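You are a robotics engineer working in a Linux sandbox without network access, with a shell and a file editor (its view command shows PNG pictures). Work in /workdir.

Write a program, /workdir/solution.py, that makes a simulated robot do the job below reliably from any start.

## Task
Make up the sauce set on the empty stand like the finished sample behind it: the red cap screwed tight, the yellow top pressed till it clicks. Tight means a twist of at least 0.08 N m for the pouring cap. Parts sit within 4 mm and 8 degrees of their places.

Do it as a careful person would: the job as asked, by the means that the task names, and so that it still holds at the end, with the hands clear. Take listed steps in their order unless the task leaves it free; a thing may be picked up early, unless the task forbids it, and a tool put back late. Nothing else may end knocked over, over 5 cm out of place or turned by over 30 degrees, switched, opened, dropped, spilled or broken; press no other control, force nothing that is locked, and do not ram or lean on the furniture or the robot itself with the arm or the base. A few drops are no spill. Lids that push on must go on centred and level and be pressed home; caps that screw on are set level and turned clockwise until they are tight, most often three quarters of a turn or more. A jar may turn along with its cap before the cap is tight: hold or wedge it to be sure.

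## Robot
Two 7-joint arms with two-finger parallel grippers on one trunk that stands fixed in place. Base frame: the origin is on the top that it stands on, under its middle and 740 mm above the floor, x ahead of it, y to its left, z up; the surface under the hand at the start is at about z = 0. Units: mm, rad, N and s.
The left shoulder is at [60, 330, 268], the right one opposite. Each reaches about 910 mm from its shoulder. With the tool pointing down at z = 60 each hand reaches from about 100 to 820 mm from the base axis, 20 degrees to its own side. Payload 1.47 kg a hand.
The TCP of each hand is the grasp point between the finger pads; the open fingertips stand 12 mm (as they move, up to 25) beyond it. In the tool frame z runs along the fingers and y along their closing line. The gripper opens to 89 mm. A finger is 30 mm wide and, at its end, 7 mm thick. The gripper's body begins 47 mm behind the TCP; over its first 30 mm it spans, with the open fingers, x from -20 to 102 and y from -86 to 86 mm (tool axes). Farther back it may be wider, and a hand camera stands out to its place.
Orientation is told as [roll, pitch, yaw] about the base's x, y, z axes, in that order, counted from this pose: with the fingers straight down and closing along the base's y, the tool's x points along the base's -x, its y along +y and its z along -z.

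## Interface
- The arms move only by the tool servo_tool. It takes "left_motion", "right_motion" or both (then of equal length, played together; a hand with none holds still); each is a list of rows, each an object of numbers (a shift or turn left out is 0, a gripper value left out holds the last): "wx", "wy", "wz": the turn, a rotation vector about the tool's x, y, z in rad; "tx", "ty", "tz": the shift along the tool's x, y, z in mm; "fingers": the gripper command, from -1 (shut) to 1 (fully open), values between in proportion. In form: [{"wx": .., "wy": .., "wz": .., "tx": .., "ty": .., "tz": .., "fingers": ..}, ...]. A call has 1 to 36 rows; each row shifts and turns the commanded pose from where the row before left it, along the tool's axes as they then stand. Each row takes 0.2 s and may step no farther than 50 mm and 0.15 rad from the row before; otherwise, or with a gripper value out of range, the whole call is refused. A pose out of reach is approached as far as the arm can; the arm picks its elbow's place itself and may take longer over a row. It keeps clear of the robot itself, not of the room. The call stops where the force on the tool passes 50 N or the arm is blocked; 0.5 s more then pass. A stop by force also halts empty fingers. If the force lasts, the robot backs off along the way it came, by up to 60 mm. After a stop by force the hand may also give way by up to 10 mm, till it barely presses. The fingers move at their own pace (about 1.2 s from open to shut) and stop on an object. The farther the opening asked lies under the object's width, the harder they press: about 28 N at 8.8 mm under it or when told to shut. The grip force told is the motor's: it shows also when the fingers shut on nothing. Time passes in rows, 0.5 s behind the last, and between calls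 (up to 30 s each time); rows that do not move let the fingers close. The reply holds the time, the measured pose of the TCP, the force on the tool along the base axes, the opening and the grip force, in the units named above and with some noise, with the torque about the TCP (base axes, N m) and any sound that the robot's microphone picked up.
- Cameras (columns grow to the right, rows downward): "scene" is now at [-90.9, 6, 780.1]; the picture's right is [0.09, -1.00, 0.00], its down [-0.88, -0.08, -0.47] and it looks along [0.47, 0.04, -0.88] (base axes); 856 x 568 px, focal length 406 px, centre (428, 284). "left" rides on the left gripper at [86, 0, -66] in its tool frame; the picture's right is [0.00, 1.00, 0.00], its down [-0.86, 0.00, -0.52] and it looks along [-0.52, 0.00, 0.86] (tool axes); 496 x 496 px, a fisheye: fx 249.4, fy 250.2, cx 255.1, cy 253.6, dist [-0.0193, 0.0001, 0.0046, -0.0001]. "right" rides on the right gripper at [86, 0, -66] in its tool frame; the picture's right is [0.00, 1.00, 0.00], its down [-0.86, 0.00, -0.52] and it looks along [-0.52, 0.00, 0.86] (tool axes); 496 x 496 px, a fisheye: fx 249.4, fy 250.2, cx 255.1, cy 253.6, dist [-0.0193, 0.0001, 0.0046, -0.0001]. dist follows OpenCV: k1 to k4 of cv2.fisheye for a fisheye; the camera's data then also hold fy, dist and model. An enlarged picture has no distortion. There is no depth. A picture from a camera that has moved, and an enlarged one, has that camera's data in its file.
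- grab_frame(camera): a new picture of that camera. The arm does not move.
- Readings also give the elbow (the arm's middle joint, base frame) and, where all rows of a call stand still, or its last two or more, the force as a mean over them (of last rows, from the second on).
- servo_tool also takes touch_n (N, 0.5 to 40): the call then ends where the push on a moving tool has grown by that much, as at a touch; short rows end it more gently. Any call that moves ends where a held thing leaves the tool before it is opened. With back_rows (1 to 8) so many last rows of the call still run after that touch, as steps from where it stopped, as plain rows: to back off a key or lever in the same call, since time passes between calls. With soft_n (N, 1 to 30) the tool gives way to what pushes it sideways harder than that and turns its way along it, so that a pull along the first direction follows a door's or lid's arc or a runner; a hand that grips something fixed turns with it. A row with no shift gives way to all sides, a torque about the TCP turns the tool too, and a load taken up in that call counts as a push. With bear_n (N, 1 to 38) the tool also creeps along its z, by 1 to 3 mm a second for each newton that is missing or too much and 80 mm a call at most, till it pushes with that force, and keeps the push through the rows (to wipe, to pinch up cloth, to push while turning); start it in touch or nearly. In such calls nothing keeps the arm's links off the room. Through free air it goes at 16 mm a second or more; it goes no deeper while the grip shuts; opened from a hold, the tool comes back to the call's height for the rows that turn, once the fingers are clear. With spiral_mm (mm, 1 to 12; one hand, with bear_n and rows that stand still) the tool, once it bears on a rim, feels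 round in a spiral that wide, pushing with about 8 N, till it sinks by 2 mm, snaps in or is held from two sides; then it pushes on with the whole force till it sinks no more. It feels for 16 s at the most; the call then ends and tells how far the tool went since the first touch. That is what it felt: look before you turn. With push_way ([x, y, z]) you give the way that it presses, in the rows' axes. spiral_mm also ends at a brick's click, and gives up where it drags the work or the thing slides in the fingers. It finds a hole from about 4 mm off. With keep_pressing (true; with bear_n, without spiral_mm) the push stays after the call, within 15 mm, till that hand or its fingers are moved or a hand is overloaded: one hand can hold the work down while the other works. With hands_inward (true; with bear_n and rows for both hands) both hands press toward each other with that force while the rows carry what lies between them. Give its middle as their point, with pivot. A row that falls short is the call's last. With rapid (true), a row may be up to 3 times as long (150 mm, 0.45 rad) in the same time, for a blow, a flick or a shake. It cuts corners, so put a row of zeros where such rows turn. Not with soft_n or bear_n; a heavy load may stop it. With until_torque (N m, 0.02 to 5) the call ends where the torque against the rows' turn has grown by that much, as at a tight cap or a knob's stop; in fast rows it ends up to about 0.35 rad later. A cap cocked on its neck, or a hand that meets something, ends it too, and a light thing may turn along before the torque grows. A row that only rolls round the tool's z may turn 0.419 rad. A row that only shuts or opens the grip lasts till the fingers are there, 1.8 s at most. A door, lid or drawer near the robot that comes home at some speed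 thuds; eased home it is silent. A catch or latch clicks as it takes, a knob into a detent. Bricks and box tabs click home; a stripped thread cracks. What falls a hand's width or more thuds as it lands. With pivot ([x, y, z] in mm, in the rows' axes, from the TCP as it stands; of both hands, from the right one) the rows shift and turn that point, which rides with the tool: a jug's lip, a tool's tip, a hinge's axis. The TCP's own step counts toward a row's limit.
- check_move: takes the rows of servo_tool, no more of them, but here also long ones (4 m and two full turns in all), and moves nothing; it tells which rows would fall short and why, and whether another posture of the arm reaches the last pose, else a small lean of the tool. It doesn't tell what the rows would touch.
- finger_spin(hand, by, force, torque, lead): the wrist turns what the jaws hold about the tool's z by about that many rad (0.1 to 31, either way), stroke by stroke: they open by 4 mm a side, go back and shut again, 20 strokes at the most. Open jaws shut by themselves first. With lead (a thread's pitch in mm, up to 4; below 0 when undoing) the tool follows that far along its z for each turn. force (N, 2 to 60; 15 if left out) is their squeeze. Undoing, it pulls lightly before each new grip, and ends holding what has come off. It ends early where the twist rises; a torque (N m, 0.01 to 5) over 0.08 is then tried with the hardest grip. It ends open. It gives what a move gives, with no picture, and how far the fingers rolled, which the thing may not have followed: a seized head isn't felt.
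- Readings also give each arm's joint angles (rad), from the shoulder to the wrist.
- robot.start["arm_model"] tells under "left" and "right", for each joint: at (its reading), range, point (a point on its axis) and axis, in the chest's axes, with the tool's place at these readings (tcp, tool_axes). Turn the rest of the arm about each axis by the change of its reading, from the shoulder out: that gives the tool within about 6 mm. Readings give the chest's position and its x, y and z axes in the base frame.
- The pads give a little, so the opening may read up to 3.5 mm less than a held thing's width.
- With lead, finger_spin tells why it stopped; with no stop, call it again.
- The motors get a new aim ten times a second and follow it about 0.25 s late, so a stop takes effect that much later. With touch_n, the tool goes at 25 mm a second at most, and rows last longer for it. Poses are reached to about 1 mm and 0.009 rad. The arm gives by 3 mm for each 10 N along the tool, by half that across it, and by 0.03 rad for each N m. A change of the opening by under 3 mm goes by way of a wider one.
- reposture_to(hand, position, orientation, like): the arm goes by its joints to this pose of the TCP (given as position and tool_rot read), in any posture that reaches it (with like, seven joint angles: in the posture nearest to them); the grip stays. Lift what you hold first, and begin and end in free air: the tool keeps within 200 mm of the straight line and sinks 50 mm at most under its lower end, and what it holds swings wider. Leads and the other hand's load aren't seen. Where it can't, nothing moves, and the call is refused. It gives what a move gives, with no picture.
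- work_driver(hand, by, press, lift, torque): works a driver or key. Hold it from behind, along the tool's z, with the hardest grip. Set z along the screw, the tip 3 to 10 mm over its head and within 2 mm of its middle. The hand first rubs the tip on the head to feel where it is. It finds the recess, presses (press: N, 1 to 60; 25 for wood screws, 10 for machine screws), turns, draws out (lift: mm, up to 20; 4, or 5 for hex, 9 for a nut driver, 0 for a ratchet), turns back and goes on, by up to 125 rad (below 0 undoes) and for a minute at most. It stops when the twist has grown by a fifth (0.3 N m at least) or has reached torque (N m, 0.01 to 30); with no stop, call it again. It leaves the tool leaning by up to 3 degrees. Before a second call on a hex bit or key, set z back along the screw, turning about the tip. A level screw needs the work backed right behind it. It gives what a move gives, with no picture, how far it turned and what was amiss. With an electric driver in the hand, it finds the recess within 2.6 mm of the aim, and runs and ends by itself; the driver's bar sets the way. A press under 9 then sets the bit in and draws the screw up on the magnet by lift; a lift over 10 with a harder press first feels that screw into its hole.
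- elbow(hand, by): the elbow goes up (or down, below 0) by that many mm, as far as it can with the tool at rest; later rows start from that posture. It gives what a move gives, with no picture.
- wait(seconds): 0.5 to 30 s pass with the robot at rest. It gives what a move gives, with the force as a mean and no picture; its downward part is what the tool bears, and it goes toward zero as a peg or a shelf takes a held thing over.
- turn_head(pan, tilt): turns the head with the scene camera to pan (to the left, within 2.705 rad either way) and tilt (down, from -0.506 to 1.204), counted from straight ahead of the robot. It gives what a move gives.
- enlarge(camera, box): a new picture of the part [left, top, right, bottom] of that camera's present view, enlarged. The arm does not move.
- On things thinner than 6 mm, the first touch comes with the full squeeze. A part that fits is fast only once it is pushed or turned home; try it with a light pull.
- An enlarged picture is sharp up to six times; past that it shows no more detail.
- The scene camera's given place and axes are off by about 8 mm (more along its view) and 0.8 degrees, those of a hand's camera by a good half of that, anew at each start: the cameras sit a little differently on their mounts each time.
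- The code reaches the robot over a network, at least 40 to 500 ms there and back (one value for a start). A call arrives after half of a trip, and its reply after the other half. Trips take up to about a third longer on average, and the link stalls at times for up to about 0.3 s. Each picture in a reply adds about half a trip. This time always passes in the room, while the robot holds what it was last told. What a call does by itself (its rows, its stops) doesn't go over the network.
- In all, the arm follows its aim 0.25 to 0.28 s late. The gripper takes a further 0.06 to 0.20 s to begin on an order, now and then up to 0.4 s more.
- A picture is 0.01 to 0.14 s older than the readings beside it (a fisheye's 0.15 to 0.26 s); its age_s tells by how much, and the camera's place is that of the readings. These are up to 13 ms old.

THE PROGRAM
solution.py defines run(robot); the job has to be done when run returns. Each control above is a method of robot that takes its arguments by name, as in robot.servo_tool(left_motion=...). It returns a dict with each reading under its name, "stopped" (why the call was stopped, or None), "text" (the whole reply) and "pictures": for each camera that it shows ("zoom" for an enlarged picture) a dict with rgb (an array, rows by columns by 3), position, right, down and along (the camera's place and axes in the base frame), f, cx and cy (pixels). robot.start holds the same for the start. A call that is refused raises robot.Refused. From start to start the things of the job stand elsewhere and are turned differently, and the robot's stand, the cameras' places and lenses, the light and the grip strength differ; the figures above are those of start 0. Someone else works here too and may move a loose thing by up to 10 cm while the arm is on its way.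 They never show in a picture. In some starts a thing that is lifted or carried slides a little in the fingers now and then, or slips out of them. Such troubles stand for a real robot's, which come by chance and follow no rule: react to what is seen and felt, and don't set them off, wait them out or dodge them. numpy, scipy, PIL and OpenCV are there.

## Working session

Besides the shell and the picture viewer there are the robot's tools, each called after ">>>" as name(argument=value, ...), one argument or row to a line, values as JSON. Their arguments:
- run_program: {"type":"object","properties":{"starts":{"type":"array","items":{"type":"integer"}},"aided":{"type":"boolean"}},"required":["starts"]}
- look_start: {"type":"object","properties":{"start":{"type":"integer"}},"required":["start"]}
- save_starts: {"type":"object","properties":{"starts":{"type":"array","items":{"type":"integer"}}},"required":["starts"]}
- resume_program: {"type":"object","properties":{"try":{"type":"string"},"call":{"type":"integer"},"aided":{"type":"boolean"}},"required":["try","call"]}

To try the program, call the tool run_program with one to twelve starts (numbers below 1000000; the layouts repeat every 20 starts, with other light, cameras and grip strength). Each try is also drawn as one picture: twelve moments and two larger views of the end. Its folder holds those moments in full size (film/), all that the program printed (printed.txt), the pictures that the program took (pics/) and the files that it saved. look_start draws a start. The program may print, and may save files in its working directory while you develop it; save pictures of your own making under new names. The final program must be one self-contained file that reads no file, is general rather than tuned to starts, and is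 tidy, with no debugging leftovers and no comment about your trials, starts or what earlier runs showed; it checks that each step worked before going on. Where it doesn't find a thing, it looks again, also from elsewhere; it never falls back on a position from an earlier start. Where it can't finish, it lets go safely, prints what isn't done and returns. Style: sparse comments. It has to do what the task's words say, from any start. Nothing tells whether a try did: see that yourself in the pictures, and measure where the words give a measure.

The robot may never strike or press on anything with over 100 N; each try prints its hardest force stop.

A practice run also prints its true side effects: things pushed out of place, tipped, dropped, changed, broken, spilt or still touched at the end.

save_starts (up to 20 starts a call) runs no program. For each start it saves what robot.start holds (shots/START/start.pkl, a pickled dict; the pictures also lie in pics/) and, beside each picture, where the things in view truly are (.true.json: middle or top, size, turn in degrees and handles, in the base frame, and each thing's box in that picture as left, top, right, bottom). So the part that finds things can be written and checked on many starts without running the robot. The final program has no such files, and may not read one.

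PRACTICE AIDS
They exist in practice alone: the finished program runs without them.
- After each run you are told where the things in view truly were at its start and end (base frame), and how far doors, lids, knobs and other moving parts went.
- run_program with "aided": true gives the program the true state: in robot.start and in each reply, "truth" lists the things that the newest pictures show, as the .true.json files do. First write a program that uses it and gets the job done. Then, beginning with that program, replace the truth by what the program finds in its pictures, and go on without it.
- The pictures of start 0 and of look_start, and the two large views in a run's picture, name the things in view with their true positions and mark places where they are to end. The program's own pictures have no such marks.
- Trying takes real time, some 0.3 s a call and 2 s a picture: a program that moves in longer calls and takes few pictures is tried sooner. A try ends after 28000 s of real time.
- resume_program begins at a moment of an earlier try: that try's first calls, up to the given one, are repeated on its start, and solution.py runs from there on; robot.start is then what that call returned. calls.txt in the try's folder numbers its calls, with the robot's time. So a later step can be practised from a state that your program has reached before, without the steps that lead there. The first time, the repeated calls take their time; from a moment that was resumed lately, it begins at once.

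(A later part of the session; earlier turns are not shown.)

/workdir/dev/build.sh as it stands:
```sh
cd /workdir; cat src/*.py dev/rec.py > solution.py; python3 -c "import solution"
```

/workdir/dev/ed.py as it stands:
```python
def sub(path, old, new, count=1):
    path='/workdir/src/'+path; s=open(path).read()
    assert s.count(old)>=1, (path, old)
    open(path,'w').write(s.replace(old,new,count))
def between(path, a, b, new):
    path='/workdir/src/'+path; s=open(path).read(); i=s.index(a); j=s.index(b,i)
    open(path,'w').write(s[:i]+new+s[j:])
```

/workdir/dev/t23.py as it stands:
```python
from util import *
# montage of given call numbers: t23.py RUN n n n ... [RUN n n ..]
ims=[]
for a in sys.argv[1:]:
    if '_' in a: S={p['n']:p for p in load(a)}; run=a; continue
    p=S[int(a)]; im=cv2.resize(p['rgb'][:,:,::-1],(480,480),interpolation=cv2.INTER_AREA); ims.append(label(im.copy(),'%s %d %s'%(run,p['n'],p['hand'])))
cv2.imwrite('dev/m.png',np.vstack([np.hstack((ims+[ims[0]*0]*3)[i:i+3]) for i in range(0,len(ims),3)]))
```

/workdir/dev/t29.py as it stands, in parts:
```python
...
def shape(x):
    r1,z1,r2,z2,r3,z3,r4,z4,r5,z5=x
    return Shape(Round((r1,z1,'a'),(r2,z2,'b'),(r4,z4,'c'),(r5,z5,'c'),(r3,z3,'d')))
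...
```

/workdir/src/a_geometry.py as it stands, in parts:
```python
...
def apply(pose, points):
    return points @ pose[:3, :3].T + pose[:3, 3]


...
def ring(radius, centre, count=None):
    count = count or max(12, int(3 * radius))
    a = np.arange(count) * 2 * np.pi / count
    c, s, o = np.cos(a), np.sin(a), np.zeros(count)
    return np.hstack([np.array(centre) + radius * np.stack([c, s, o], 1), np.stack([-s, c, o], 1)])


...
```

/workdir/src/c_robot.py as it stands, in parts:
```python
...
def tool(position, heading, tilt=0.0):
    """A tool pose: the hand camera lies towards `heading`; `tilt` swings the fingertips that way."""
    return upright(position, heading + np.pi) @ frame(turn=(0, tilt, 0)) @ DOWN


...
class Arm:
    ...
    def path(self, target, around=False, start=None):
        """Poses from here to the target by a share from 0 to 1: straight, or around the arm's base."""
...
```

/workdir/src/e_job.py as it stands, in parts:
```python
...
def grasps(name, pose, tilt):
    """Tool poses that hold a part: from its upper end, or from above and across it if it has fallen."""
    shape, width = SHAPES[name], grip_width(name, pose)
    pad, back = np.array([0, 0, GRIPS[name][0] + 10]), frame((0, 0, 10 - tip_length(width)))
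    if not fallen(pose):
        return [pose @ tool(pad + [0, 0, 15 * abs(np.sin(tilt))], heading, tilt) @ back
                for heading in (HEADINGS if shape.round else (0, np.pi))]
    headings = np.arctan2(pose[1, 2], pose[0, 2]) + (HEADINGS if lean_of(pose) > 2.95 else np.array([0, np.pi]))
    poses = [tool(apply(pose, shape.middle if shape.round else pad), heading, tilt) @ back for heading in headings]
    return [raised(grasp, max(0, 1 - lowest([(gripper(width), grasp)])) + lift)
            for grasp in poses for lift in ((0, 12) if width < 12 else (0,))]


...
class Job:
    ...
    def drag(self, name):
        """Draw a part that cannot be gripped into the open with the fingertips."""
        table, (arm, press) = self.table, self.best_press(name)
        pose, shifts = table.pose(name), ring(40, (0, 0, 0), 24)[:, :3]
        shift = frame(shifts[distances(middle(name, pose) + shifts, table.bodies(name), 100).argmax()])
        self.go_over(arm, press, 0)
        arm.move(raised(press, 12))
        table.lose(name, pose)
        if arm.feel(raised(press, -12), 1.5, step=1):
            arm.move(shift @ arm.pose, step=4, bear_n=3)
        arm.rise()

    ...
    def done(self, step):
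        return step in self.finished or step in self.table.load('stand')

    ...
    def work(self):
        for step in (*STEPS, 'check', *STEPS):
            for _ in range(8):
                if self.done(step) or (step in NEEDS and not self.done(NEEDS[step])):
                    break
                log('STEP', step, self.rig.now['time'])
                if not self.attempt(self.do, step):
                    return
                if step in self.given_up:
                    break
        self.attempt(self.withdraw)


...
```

```bash
cd /workdir; cut -c1-190 runs/029_start4/log.txt
```

```text
1077.8 #5 STEP sign 1077.8
1093.4 #17 hunt sign 180 3 0.84 (array([274.74, 138.86,   2.66]), 89.8064342241331)
1137.4 #33 hunt sign 15 3 0.82 (array([275.28, 138.76,   3.02]), 89.92001839155847)
1137.4 #33 ENTER sign astray [275.28 138.76   3.02] err [-0.72 -0.24  0.02] lean 89.92 true 90
1137.4 #33 grasp sign inf 46 None
1137.4 #33 grasp sign 10.24 46 ('left', 72.3028275768658, 0.23999999999999977)
1153.9 #42 measure sign 0.82 [-0.66 -0.3   0.  ] [ 0.02 -0.    0.  ]
1159.2 #44 measure sign 0.81 [ 0.59 -0.13  0.  ] [-0.01  0.01 -0.  ]
1161.5 #46 measure sign 0.72 [-0.85 -0.01  0.  ] [0.01 0.01 0.  ]
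1164.3 #48 gripped sign 46.0 28.2
1164.3 #49 measure sign 0.78 [0.32 0.18 0.  ] [-0.01 -0.   -0.02]
1166.7 #50    HELD sign [264. 109.  27.] 46.0 28.2 [-0.7  0.5  0.4]
1166.7 #50 route [42. 42. 42. 42. 42. 42. 42. 42. 42. 42. 42. 42. 42. 42. 42.]
1167.8 #51    HELD sign [264. 109.  52.] 46.0 28.1 [ 0.1  0.1 -1.1]
1171.5 #52    HELD sign [264. 108.  69.] 46.0 28.5 [ 0.6  0.  -0.1]
1176.5 #53    HELD sign [378. 226.  69.] 46.0 27.8 [ 0.3  0.1 -0.2]
1177.9 #54    TRUTH table number sign [406.0, 209.0, 6.0] -> [406.0, 209.0, 3.0] yaw 60.0 tilt 90
1179.8 #55 STEP sign 1179.8
1200.5 #72 hunt sign 180 3 0.84 (array([404.94, 209.1 ,   2.45]), 90.07539637184665)
1241.7 #88 hunt sign 15 3 0.83 (array([404.78, 209.17,   2.96]), 89.974386010381)
1241.7 #88 ENTER sign astray [404.78 209.17   2.96] err [-1.22  0.17 -0.04] lean 89.97 true 90
1241.7 #88 grasp sign 8.09 46 ('left', -29.927766723229016, 0.4799999999999996)
1258.8 #97 measure sign 0.89 [0.13 0.51 0.  ] [-0.   -0.03  0.01]
1264.2 #99 measure sign 0.85 [-0.16 -0.01  0.  ] [ 0.01  0.01 -0.  ]
1266.3 #101 measure sign 0.88 [ 0.12 -0.47  0.  ] [ 0.01  0.   -0.  ]
1268.1 #102 gripped sign 45.9 28.0
1268.1 #103 measure sign 0.87 [-1.1  -0.67  0.  ] [0. 0. 0.]
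1270.5 #104    HELD sign [369. 229.  28.] 45.9 28.0 [-0.4  0.4  0.6]
1270.5 #104 route [52. 52. 52. 51. 50. 49. 48. 47. 46. 44. 43. 45. 71. 72. 75.]
1271.7 #105    HELD sign [369. 229.  53.] 45.9 27.8 [-0.7  1.   0. ]
1272.7 #106    HELD sign [370. 229.  82.] 39.2 1.1 [ 0.7 -0.1  0.4]
1272.7 #106    REPLY servo_tool {'stopped': 'stopped in row 2 (left hand): the held thing left the tool; the commanded pose is now the measured one'}
1272.7 #106 >>> Trouble: stopped in row 2 (left hand): the held thing left the tool; the commanded pose is now the measured one.
1285.8 #115 STEP sign 1285.8
1301.0 #127 hunt sign 180 3 0.84 (array([391.92, 212.73,   2.73]), 90.00076429245347)
1345.4 #143 hunt sign 15 3 0.82 (array([391.76, 212.87,   2.72]), 90.04294735874545)
1345.4 #143 ENTER sign astray [391.76 212.87   2.72] err [-1.24 -0.13 -0.28] lean 90.04 true 90
1345.4 #143 grasp sign 13.42 46 ('left', -35.30512879947091, 0.4799999999999996)
1362.3 #152 measure sign 0.89 [0.25 0.26 0.  ] [-0.   -0.03  0.  ]
1367.6 #154 measure sign 0.87 [-0.43 -0.26  0.  ] [ 0.01  0.01 -0.  ]
1371.8 #158 measure sign 0.88 [0.14 0.37 0.  ] [ 0. -0.  0.]
1373.6 #159 gripped sign 45.9 27.7
1373.6 #160 measure sign 0.86 [ 0.28 -0.6   0.  ] [0.   0.01 0.01]
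1376.2 #161    HELD sign [359. 236.  28.] 45.9 27.7 [-0.5  0.6  1.6]
1376.2 #161    REPLY servo_tool {'stopped': 'stopped in row 7 (left hand): the held thing left the tool; the commanded pose is now the measured one'}
1376.2 #161 >>> Trouble: stopped in row 7 (left hand): the held thing left the tool; the commanded pose is now the measured one.
1389.0 #170 STEP sign 1389.0
1404.1 #182 hunt sign 180 3 0.84 (array([390.47, 213.24,   2.61]), 89.99500248816696)
1447.7 #198 hunt sign 15 3 0.81 (array([390.4 , 213.21,   2.77]), 90.03991075631517)
1447.7 #198 ENTER sign astray [390.4  213.21   2.77] err [-1.6   0.21 -0.23] lean 90.04 true 90
1447.7 #198 grasp sign 14.55 46 ('left', 145.14803011150477, 0.48000000000000054)
1463.5 #207 measure sign 0.78 [ 1.07 -0.54  0.  ] [-0.01 -0.01 -0.  ]
1469.3 #209 measure sign 0.7 [0.08 0.37 0.  ] [-0.    0.01 -0.  ]
1471.3 #211 measure sign 0.65 [0.37 0.01 0.  ] [0.01 0.   0.  ]
1474.2 #213 gripped sign 45.8 28.6
1474.2 #214 measure sign 0.64 [-0.12 -0.19  0.  ] [-0.   -0.   -0.01]
1476.6 #215    HELD sign [360. 236.  28.] 45.8 28.6 [-1.   0.4  0.1]
1476.6 #215 route [45. 45. 45. 45. 45. 45. 45. 45. 45. 45. 45. 45. 45. 45. 45. 44. 44. 44. 44. 44. 44. 44. 44. 44. 43. 43. 43. 43. 43. 43. 43. 43. 42. 42. 42. 42. 63. 72. 72. 72. 72. 73. 73.
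1477.8 #216    HELD sign [360. 236.  54.] 45.8 28.2 [ 1.  -0.3 -0.4]
1486.5 #217    HELD sign [359. 236.  74.] 45.8 27.9 [-0.4  0.  -0.3]
1489.0 #218    HELD sign [361.   0. 165.] 45.8 28.0 [-0.4  0.2  0.2]
1489.0 #219    TRUTH held sign err [-1.42  0.26 -0.75] tilt 3 vs 0.24 yaw 93.0 vs -87.11
1489.0 #220    TRUTH held sign err [-1.42  0.26 -0.75] tilt 3 vs 0.24 yaw 93.0 vs -87.11
1489.0 #220 hold sign 0.67 [-6.14  0.79 -1.81] 2.92 [0.36 0.43 0.49 0.4  0.47 0.41 0.4  0.4  0.4  0.03 0.67 0.67 0.45 0.28 0.12 0.06]
1492.5 #221    HELD sign [337. -56. 170.] 45.8 27.8 [ 0.6 -0.5  0.4]
1492.5 #222    TRUTH held sign err [ 2.01 -0.52  2.  ] tilt 0 vs 0.11 yaw 93.0 vs -87.49
1492.5 #222 measure stand 0.77 [0.76 1.87 0.  ] [0. 0. 0.]
1492.5 #223    TRUTH held sign err [ 2.01 -0.52  2.  ] tilt 0 vs 0.11 yaw 93.0 vs -87.49
1492.5 #223 front 0.88 [ 1.81  1.05 -9.02] [ 0.28 -0.31  0.  ]
1492.5 #223 sign 0.79 [ 0.01 -0.    4.  ] [0.98 0.26 2.62] [0.4  0.05 0.43]
1496.4 #224    HELD sign [338. -58. 143.] 45.8 28.1 [-0.2 -0.5  0. ]
1497.5 #225    HELD sign [338. -55. 130.] 45.8 28.2 [ 0.2  1.  -0.4]
1498.6 #226    HELD sign [337. -56. 132.] 45.8 27.5 [0.4 0.2 0. ]
1499.7 #227    HELD sign [338. -56. 132.] 45.8 27.8 [-0.1 -0.2 -0.5]
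1500.8 #228    HELD sign [337. -54. 131.] 45.8 28.5 [ 1.   0.2 -0.7]
1505.8 #229    HELD sign [338. -56. 131.] 45.8 27.7 [-0.2 -0.2 -0.1]
1505.8 #229 down sign True 0.91 [ 0.2 -0.2  1.6] [-0.07 -1.13]
1509.2 #232 measure stand 0.79 [-0.62  0.19  0.  ] [0.   0.   0.01]
1509.2 #233 front 0.85 [ 2.42  0.88 -9.08] [ 0.23 -0.23 -0.33]
1509.2 #233 measure sign 0.8 [-0.99 -0.73  0.03] [0.   0.01 0.01]
1509.2 #233 inspect sign [-0.36 -1.09  0.03] 0.54 0.7
1509.2 #233 STEP check 1509.2
1535.1 #249 measure stand 0.73 [0.29 0.53 0.  ] [ 0.  0. -0.]
1535.1 #249 check sign 0.74 [ 0.59 -0.65  0.1 ] 0.15
1535.1 #249 check picks 0.78 [-0.33  0.19  0.84] 0.54
1535.1 #249 check top 0.93 [0.16 0.66 0.74] 1.27
1535.1 #249 check cap 0.84 [-1.62 -0.03  0.8 ] 0.31
1535.1 #249 check lid 0.77 [0.57 0.44 0.08] 0.13
1539.5 #250 >>> The sauce set is made up.
1539.5 #250 cpu 132.9
1539.5 #250 FINAL tin [0.23 0.87 0.6 ] turn 0.0 tilt 0
1539.5 #250 FINAL bottle [-1.21 -0.04  0.4 ] turn 0.0 tilt 0
1539.5 #250 FINAL pot [ 0.88 -0.22  0.  ] turn 0.0 tilt 0
1539.5 #250 FINAL picks [-1.26 -0.3   0.5 ] turn 0.0 tilt 0
1539.5 #250 FINAL lid [ 0.88 -0.22  0.4 ] turn 0.0 tilt 0
1539.5 #250 FINAL cap [-1.21 -0.04  0.  ] turn 0.0 tilt 0
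1539.5 #250 FINAL top [0.23 0.87 0.  ] turn 0.0 tilt 0
1539.5 #250 FINAL sign [ 0.05 -1.78  0.  ] turn 0.0 tilt 0
```

```bash
cd /workdir; export OMP_NUM_THREADS=1 OPENBLAS_NUM_THREADS=1; wc -l runs/029_start4/calls.txt; head -3 runs/029_start4/calls.txt; tail -2 runs/029_start4/calls.txt; python3 dev/t23.py 029_start4 101 103 160 49 214 220
```

```text
861 runs/029_start4/calls.txt
1 3.8 s reposture_to
2 7.4 s reposture_to
3 8.7 s turn_head
860 1535.2 s enlarge
861 1539.5 s reposture_to
```

View /workdir/dev/m.png

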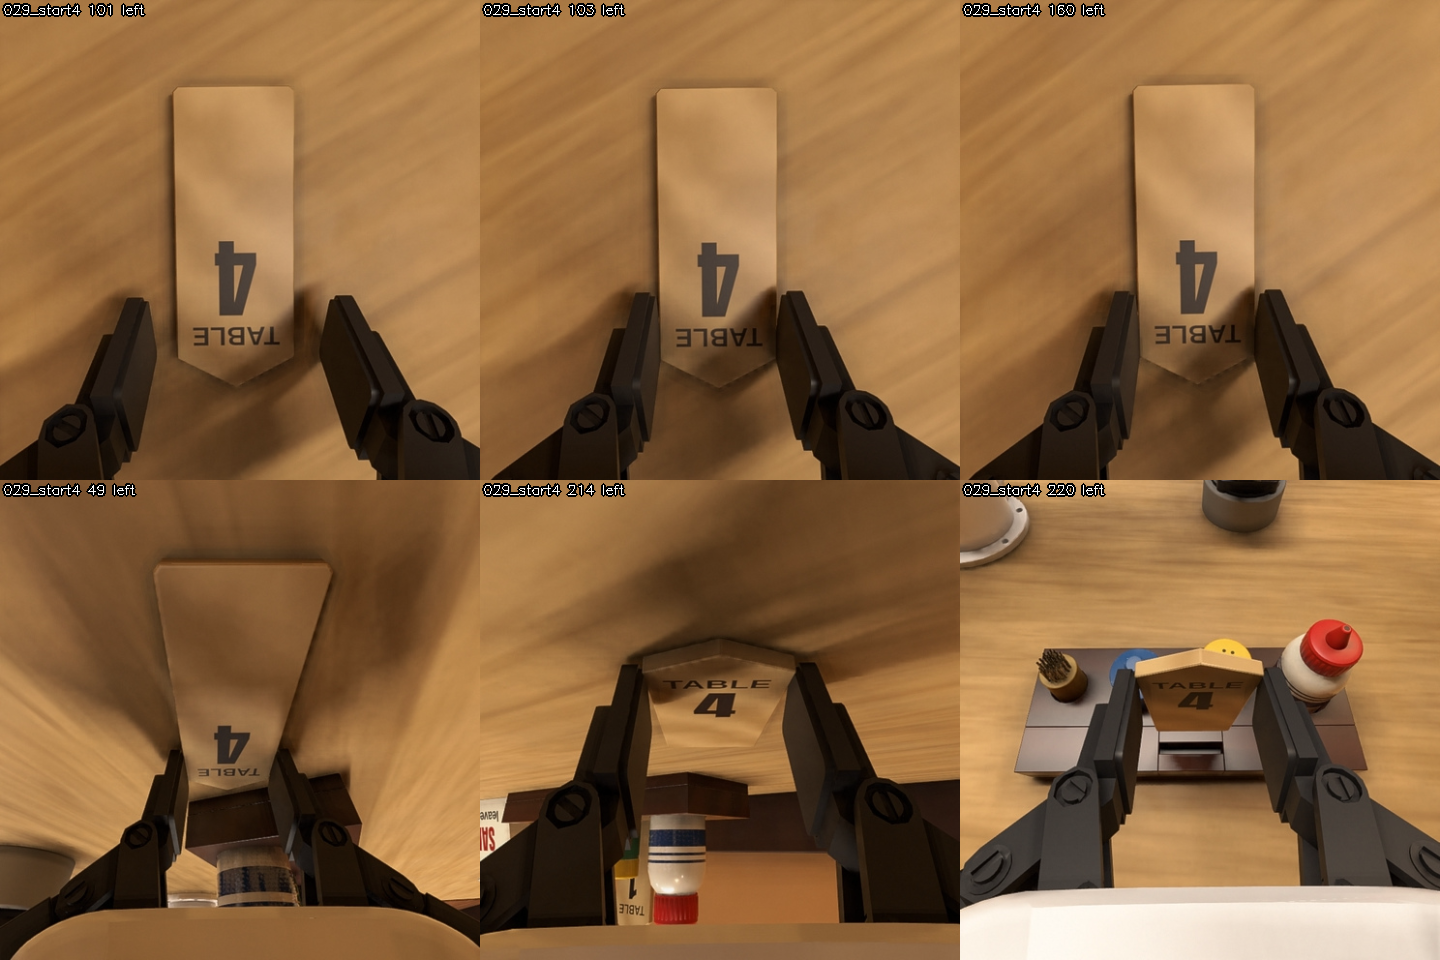

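```bash
cd /workdir; export OMP_NUM_THREADS=1 OPENBLAS_NUM_THREADS=1; python3 - <<'EOF'
import sys; sys.path.insert(0,'dev')
from ed import *
sub('e_job.py',"poses = [tool(apply(pose, shape.middle if shape.round else pad), heading, tilt) @ back for heading in headings]",
"poses = [tool(apply(pose, shape.middle * (1 if shape.round else 1.3)), heading, tilt) @ back for heading in headings]")
EOF
python3 dev/resume.py 028_start9 554 screw click
```

```text
(no output)
```

>>> resume_program(
  try="028_start9",
  call=554,
  aided=true,
)

```text
start 9: the program ran to its end; ended at 1104 s after 139 calls; force stops 0; side effects: none; picture: runs/030_start9/film.png
truly, at the start (base frame, mm): sauce stand middle [298.0, -18.0, 15.0], turned -85.0 degrees; sauce bottle middle [472.0, -46.0, 44.0], turned 2.0 degrees; spice tin middle [263.0, 338.0, 31.0], turned -165.0 degrees; mustard pot middle [432.0, 59.0, 23.0], turned -8.0 degrees; toothpick pot middle [185.0, -400.0, 33.0], turned -111.0 degrees; table number sign middle [384.0, 262.0, 66.0], turned -92.0 degrees; mustard pot lid middle [430.0, 168.0, 14.0], turned 71.0 degrees; pouring cap middle [232.0, 168.0, 17.0], turned -118.0 degrees; shaker top middle [424.0, -137.0, 7.0], turned -157.0 degrees; sample pouring cap middle [564.0, 62.0, 101.0], turned -90.0 degrees; sample toothpick pot middle [564.0, -130.0, 43.0], turned -90.0 degrees; sample mustard pot lid middle [564.0, -70.0, 63.0], turned -90.0 degrees; sign holder middle [384.0, 262.0, 12.0], turned -92.0 degrees; sample shaker top middle [564.0, -6.0, 69.0], turned 0.0 degrees; sample mustard pot middle [564.0, -70.0, 33.0], turned -90.0 degrees; sample sauce bottle middle [564.0, 62.0, 54.0], turned -90.0 degrees
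truly, at the end (base frame, mm): sauce stand middle [298.0, -19.0, 15.0], turned -85.0 degrees; sauce bottle middle [274.0, 70.0, 54.0], turned 97.0 degrees; spice tin middle [280.0, 3.0, 41.0], turned -175.0 degrees; mustard pot middle [286.0, -59.0, 33.0], turned -78.0 degrees; toothpick pot middle [291.0, -119.0, 43.0], turned -150.0 degrees; table number sign middle [333.0, -15.0, 68.0], turned 95.0 degrees; mustard pot lid middle [287.0, -59.0, 63.0], turned 86.0 degrees; pouring cap middle [274.0, 70.0, 101.0], turned 78.0 degrees; shaker top middle [280.0, 3.0, 69.0], turned -32.0 degrees
The sauce set is made up.
```

```bash
cd /workdir; export OMP_NUM_THREADS=1 OPENBLAS_NUM_THREADS=1; grep -v HELD runs/030*/log.txt | cut -c1-150 | grep -v "measure\|FINAL [^s]"; python3 dev/resume.py 028_start8 340
```

```text
 878.8 #5 STEP sign 878.8
 893.0 #17 hunt sign 180 3 0.83 (array([439.62, 163.88,   2.73]), 90.12916656466709)
 936.2 #33 hunt sign 15 3 0.83 (array([439.97, 163.62,   2.74]), 90.23813685322936)
 936.2 #33 ENTER sign astray [439.97 163.62   2.74] err [-0.03 -0.38 -0.26] lean 90.24 true 90
 936.2 #33 grasp sign inf 46 None
 936.2 #33 grasp sign 12.9 46 ('left', 140.69450988159514, 0.23999999999999977)
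 961.4 #48 gripped sign 46.0 28.0
 963.5 #50 route [66. 66. 66. 66. 66. 66. 42. 42. 42. 42. 42. 42. 42. 42. 42. 42. 42. 42. 42. 42.]
 978.7 #55 STEP sign 978.7
 996.1 #72 hunt sign 180 3 0.82 (array([474.55, 384.44,   2.35]), 90.00738880354683)
1032.2 #88 hunt sign 15 3 0.8 (array([475.5 , 384.25,   2.04]), 89.75780786127915)
1032.2 #88 ENTER sign astray [475.5  384.25   2.04] err [-0.5  -0.75 -0.96] lean 89.76 true 90
1032.2 #88 grasp sign 7.62 46 ('left', 0.341104636590328, 0.4799999999999998)
1057.5 #105 gripped sign 45.9 28.2
1059.6 #107 route [49. 48. 48. 48. 47. 47. 47. 46. 46. 45. 44. 44. 56. 64. 72. 78. 88. 89. 91. 74.]
1065.7 #110    TRUTH held sign err [ 1.67 -0.01 -1.01] tilt 1 vs 0.3 yaw 97.0 vs -84.34
1065.7 #111    TRUTH held sign err [ 1.67 -0.01 -1.01] tilt 1 vs 0.3 yaw 97.0 vs -84.34
1065.7 #111 hold sign 0.79 [ 0.21  0.04 -0.96] 0.3 [0.79 0.77 0.76 0.76 0.5  0.37 0.38 0.26 0.24]
1068.7 #113    TRUTH held sign err [ 1.59 -0.29 -0.75] tilt 0 vs 0.3 yaw 97.0 vs -84.38
1068.7 #114    TRUTH held sign err [ 1.59 -0.29 -0.75] tilt 0 vs 0.3 yaw 97.0 vs -84.38
1068.7 #114 front 0.87 [ 8.15 -1.45 -7.41] [ 0.15 -0.55 -0.34]
1068.7 #114 sign 0.77 [0. 0. 0.] [ 0.4  -0.31  0.21] [ 0.01 -0.4   1.09]
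1076.4 #116 down sign True 0.76 [-0.2  0.6  1.3] [1.03 0.71]
1079.7 #120 front 0.86 [ 7.52 -1.94 -7.4 ] [ 0.15 -0.52 -0.48]
1079.7 #120 inspect sign [0.69 0.25 0.65] 0.15 0.21
1079.7 #120 STEP check 1079.7
1100.3 #136 check picks 0.75 [-0.56  0.88  0.54] 0.47
1100.3 #136 check sign 0.76 [ 1.21  0.15 -0.21] 0.38
1100.3 #136 check top 0.92 [-0.66 -0.49  0.26] 1.5
1100.3 #136 check lid 0.74 [ 1.14  0.72 -0.34] 0.47
1100.3 #136 check cap 0.83 [-0.16 -0.03  0.54] 0.31
1104.3 #137 >>> The sauce set is made up.
1104.3 #137 cpu 62.1
1104.3 #137 FINAL sign [1.13 1.04 0.  ] turn 0.0 tilt 0
```

>>> resume_program(
  try="028_start8",
  call=340,
  aided=true,
)

```text
start 8: the program ran to its end; ended at 1871 s after 614 calls; force stops 0; side effects: none; picture: runs/031_start8/film.png
truly, at the start (base frame, mm): sauce stand middle [262.0, 43.0, 15.0], turned -86.0 degrees; sauce bottle middle [366.0, -95.0, 44.0], turned -98.0 degrees; spice tin middle [467.0, 249.0, 31.0], turned 18.0 degrees; mustard pot middle [153.0, 146.0, 23.0], turned -97.0 degrees; toothpick pot middle [409.0, 28.0, 33.0], turned 176.0 degrees; table number sign middle [157.0, 405.0, 66.0], turned -53.0 degrees; mustard pot lid middle [287.0, 304.0, 14.0], turned 101.0 degrees; pouring cap middle [205.0, 233.0, 17.0], turned 142.0 degrees; shaker top middle [191.0, -143.0, 7.0], turned -121.0 degrees; sample toothpick pot middle [514.0, -30.0, 43.0], turned -90.0 degrees; sample mustard pot lid middle [514.0, 30.0, 63.0], turned -90.0 degrees; sample mustard pot middle [514.0, 30.0, 33.0], turned -90.0 degrees; sample shaker top middle [514.0, 94.0, 69.0], turned 0.0 degrees; sample card middle [530.0, -180.0, 35.0], turned -90.0 degrees; sample table number sign middle [564.0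, 70.0, 68.0], turned -90.0 degrees; sample pouring cap middle [514.0, 162.0, 101.0], turned -90.0 degrees
truly, at the end (base frame, mm): sauce stand middle [261.0, 43.0, 15.0], turned -86.0 degrees; sauce bottle middle [238.0, 135.0, 54.0], turned -110.0 degrees; spice tin middle [244.0, 65.0, 41.0], turned 5.0 degrees; mustard pot middle [248.0, 1.0, 33.0], turned -111.0 degrees; toothpick pot middle [253.0, -57.0, 43.0], turned 106.0 degrees; table number sign middle [296.0, 45.0, 68.0], turned 94.0 degrees; mustard pot lid middle [249.0, 1.0, 63.0], turned -98.0 degrees; pouring cap middle [238.0, 135.0, 101.0], turned -16.0 degrees; shaker top middle [244.0, 65.0, 69.0], turned -115.0 degrees; sign holder middle [157.0, 405.0, 12.0], turned -53.0 degrees; divider middle [40.0, -890.0, 36.0], turned -90.0 degrees
The sauce set is made up.
```

```bash
cd /workdir; grep -v HELD runs/031*/log.txt | cut -c1-170 | grep -v "measure\|FINAL [^s]\|TRUTH held\|stroke"
```

```text
 629.8 #0 ENTER top standing [ 189.9 -143.     7. ] err [-1.1 -0.   0. ] lean 0.0 true 0
 637.3 #5 STEP cap 637.3
 655.4 #17 hunt cap 180 3 0.63 (array([236.06, 184.47,  13.82]), 127.43226609641708)
 688.8 #33 hunt cap 15 3 0.66 (array([236.22, 184.64,  13.38]), 128.7888802127879)
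 688.8 #33 ENTER cap astray [236.22 184.64  13.38] err [0.22 0.64 0.38] lean 128.79 true 129
 688.8 #33 grasp cap inf 34 None
 714.4 #41    TRUTH pouring cap [236.0, 184.0, 13.0] -> [237.0, 199.0, 20.0] yaw 35.0 tilt 77
 717.0 #43    TRUTH pouring cap [237.0, 199.0, 20.0] -> [236.0, 184.0, 13.0] yaw -70.0 tilt 129
 719.5 #45 STEP cap 719.5
 740.7 #58 hunt cap 180 3 0.62 (array([236.24, 184.37,  13.79]), 127.82265186273032)
 774.7 #74 hunt cap 15 3 0.65 (array([236.49, 184.57,  13.64]), 128.69762745074559)
 774.7 #74 ENTER cap astray [236.49 184.57  13.64] err [0.49 0.57 0.64] lean 128.7 true 129
 774.7 #74 grasp cap inf 34 None
 802.6 #82    TRUTH pouring cap [236.0, 185.0, 13.0] -> [238.0, 201.0, 21.0] yaw 38.0 tilt 74
 805.1 #84    TRUTH pouring cap [238.0, 201.0, 21.0] -> [236.0, 184.0, 13.0] yaw -70.0 tilt 129
 807.6 #86 STEP cap 807.6
 828.8 #99 hunt cap 180 3 0.62 (array([235.53, 184.32,  13.69]), 127.75724624231411)
 863.8 #115 hunt cap 15 3 0.66 (array([235.73, 184.39,  13.39]), 128.67522756370755)
 863.8 #115 ENTER cap astray [235.73 184.39  13.39] err [-0.27  0.39  0.39] lean 128.68 true 129
 863.8 #115 grasp cap inf 34 None
 889.5 #123    TRUTH pouring cap [236.0, 184.0, 13.0] -> [237.0, 200.0, 21.0] yaw 37.0 tilt 74
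 892.0 #125    TRUTH pouring cap [237.0, 200.0, 21.0] -> [236.0, 184.0, 13.0] yaw -69.0 tilt 130
 894.6 #127 STEP cap 894.6
 916.3 #140 hunt cap 180 3 0.63 (array([235.38, 183.98,  14.27]), 129.0409253287582)
 952.9 #156 hunt cap 15 3 0.67 (array([235.5 , 184.04,  13.56]), 129.99852974556592)
 952.9 #156 ENTER cap astray [235.5  184.04  13.56] err [-0.5   0.04  0.56] lean 130.0 true 130
 952.9 #156 grasp cap inf 34 None
 979.8 #164    TRUTH pouring cap [235.0, 184.0, 13.0] -> [237.0, 200.0, 20.0] yaw 35.0 tilt 76
 982.4 #166    TRUTH pouring cap [237.0, 200.0, 20.0] -> [235.0, 184.0, 13.0] yaw -70.0 tilt 129
 984.9 #168 STEP cap 984.9
1006.2 #181 hunt cap 180 3 0.61 (array([234.36, 184.15,  14.09]), 127.48768870332239)
1040.7 #197 hunt cap 15 3 0.65 (array([234.62, 184.22,  13.38]), 128.7200547328306)
1040.7 #197 ENTER cap astray [234.62 184.22  13.38] err [-0.38  0.22  0.38] lean 128.72 true 129
1040.7 #197 grasp cap inf 34 None
1066.0 #205    TRUTH pouring cap [235.0, 184.0, 13.0] -> [237.0, 200.0, 21.0] yaw 37.0 tilt 74
1068.5 #207    TRUTH pouring cap [236.0, 200.0, 21.0] -> [240.0, 184.0, 13.0] yaw -52.0 tilt 129
1071.1 #209 STEP cap 1071.1
1092.1 #222 hunt cap 180 3 0.62 (array([239.73, 184.07,  14.08]), 127.52324146549766)
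1126.3 #238 hunt cap 15 3 0.68 (array([239.7 , 184.35,  13.83]), 128.39445746468763)
1126.3 #238 ENTER cap astray [239.7  184.35  13.83] err [-0.3   0.35  0.83] lean 128.39 true 129
1126.3 #238 grasp cap inf 34 None
1153.2 #246    TRUTH pouring cap [240.0, 184.0, 13.0] -> [249.0, 193.0, 17.0] yaw -17.0 tilt 90
1153.2 #247    TRUTH pouring cap [249.0, 193.0, 17.0] -> [246.0, 194.0, 17.0] yaw -18.0 tilt 90
1158.2 #250 STEP cap 1158.2
1180.4 #263 hunt cap 180 3 0.43 (array([245.82, 195.75,  16.93]), 103.20170885563195)
1238.4 #279 hunt cap 15 3 0.65 (array([244.82, 194.11,  17.82]), 90.39265311127494)
1238.4 #279 ENTER cap astray [244.82 194.11  17.82] err [-0.18  0.11  0.82] lean 90.39 true 90
1238.4 #279 grasp cap 83.91 34 ('left', 72.2746323125854, 0.9600000000000002)
1271.7 #295 gripped cap 33.2 28.3
1274.4 #297 route [58. 58. 58. 42. 42. 42. 42. 42. 42. 42. 42.]
1285.7 #301    TRUTH pouring cap [406.0, 314.0, 17.0] -> [407.0, 315.0, 17.0] yaw -89.0 tilt 90
1287.7 #302 STEP cap 1287.7
1311.1 #319 hunt cap 180 3 0.36 (array([411.81, 314.78,  25.18]), 23.820238556348006)
1368.2 #335 hunt cap 15 3 0.64 (array([407.38, 315.64,  17.7 ]), 89.67940331660695)
1368.2 #335 ENTER cap astray [407.38 315.64  17.7 ] err [0.38 0.64 0.7 ] lean 89.68 true 90
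1368.2 #335 grasp cap 27.71 34 ('left', 1.0430713229973805, 0.24000000000000024)
1405.2 #351 gripped cap 33.3 27.9
1408.0 #353 route [44. 44. 43. 43. 42. 42. 42. 43. 43. 44.]
1419.2 #357    TRUTH pouring cap [403.0, 384.0, 23.0] -> [413.0, 384.0, 17.0] yaw -44.0 tilt 0
1421.4 #358 STEP top 1421.4
1444.4 #375 hunt cap 180 3 0.76 (array([412.78, 384.57,  18.07]), 0.5365028537229876)
1479.1 #391 hunt cap 15 3 0.75 (array([412.78, 384.62,  17.82]), 0.2294457871511254)
1479.1 #391 ENTER cap standing [412.78 384.62  17.82] err [-0.22  0.62  0.82] lean 0.23 true 0
1479.1 #391 grasp top 5.21 37 ('right', 90.0, 0.0)
1519.0 #409 gripped top 37.3 27.7
1521.8 #411 route [ 49.  74.  99.  99. 100. 100. 100. 100. 100. 100.]
1526.0 #415 hold top 0.66 [ 0.37 -0.04  0.09] 0.32 [0.66 0.64 0.63 0.63 0.25]
1528.9 #417 hold top 0.63 [-0.03  0.07 -0.16] 0.46 [0.63 0.61 0.59 0.59 0.24 0.51 0.51 0.51 0.46 0.46 0.46 0.46]
1539.8 #423 down top True -0.57 [ 0.4 -0.2  1. ] [0.25 0.25]
1543.0 #426 inspect top [-0.18  2.44  2.54] 0.0 0.0
1543.0 #426 STEP click 1543.0
1571.9 #442    REPLY servo_tool {'heard': 'snap'}
1571.9 #442 press [ 0.35 -0.63 -1.96] [-0.8 -0.9  1.9] snap
1574.3 #443 STEP sign 1574.3
1574.3 #443 grasp sign 10.2 6 ('left', 125.45183322630443, 0.9600000000000004)
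1596.0 #458 gripped sign 6.2 26.6
1598.9 #460 route [66. 66. 66. 66. 66. 66. 66. 42. 42. 42. 42. 42. 42. 42. 42. 42. 42. 42. 42. 42. 47. 72. 72. 72. 72. 72. 72. 72. 72.]
1606.9 #464 hold sign 0.85 [ 0.4   2.84 -0.09] 0.27 [0.84 0.85 0.84 0.83 0.75 0.73 0.71 0.69 0.66]
1610.4 #467 front 0.81 [ 6.94  5.49 -0.62] [-0.52 -0.37 -0.57]
1610.4 #467 sign 0.74 [ 0.27 -3.99  0.01] [-0.21 -3.61  0.82] [0.61 0.49 0.13]
1625.3 #474 down sign True 0.86 [-0.2 -0.4  0. ] [ 0.91 -1.38]
1629.0 #478 front 0.79 [ 7.08  5.35 -0.62] [-0.65 -0.5  -0.58]
1629.0 #478 inspect sign [ 1.04 -0.85  0.34] -0.6 0.68
1629.0 #478 STEP check 1629.0
1652.6 #493 check top 0.94 [ 1.09 -0.59  0.85] 1.46
1652.6 #493 check sign 0.78 [ 0.78 -1.1   0.16] 0.16
1652.6 #493 check picks 0.84 [1.09 0.53 1.4 ] 0.96
1652.6 #493 check lid 0.82 [ 0.15 -0.86  0.4 ] 0.07
1652.6 #493 STEP cap 1652.6
1652.6 #493 grasp cap 1.61 34 ('left', -112.35578934073781, 1.4901161193847656e-08)
1679.7 #508 gripped cap 33.9 27.8
1682.5 #510 route [ 42.  42.  42.  42.  42.  42.  42.  42.  64.  89. 114. 139. 139. 139. 139. 139.]
1687.9 #514 hold cap 0.79 [ 0.43 -0.88  0.42] 0.16 [0.79 0.77 0.76 0.76 0.39 0.05 0.03 0.03 0.  ]
1692.2 #516 hold cap 0.82 [-0.65  1.01  0.36] 0.06 [ 0.82  0.79  0.79  0.79  0.35  0.09  0.11  0.11 -0.03]
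1699.8 #520 down cap True 1.08 [ 0.1  0.3 -0.2] [-0.04  0.47]
1703.8 #523 inspect cap [-0.21  0.54  6.34] 0.0 0.0
1703.8 #523 STEP screw 1703.8
1703.8 #523 hold plan 24.8 right 15.0 1.03 [ 67.5 -37.5]
1851.8 #601 cap True 0.91
1871.1 #612 >>> The sauce set is made up.
1871.1 #612 cpu 278.93
1871.1 #612 FINAL sign [ 1.08 -0.37  0.  ] turn 0.0 tilt 0
```

```bash
cd /workdir; export OMP_NUM_THREADS=1 OPENBLAS_NUM_THREADS=1; python3 - <<'EOF'
import sys; sys.path.insert(0,'dev')
from ed import *
sub('e_job.py',"ring(40, (0, 0, 0), 24)","ring(60, (0, 0, 0), 24)")
sub('e_job.py',"            for _ in range(8):\n                if self.done(step)","            for _ in range(12):\n                if self.done(step)")
EOF
sh dev/build.sh
```

```text
(no output)
```

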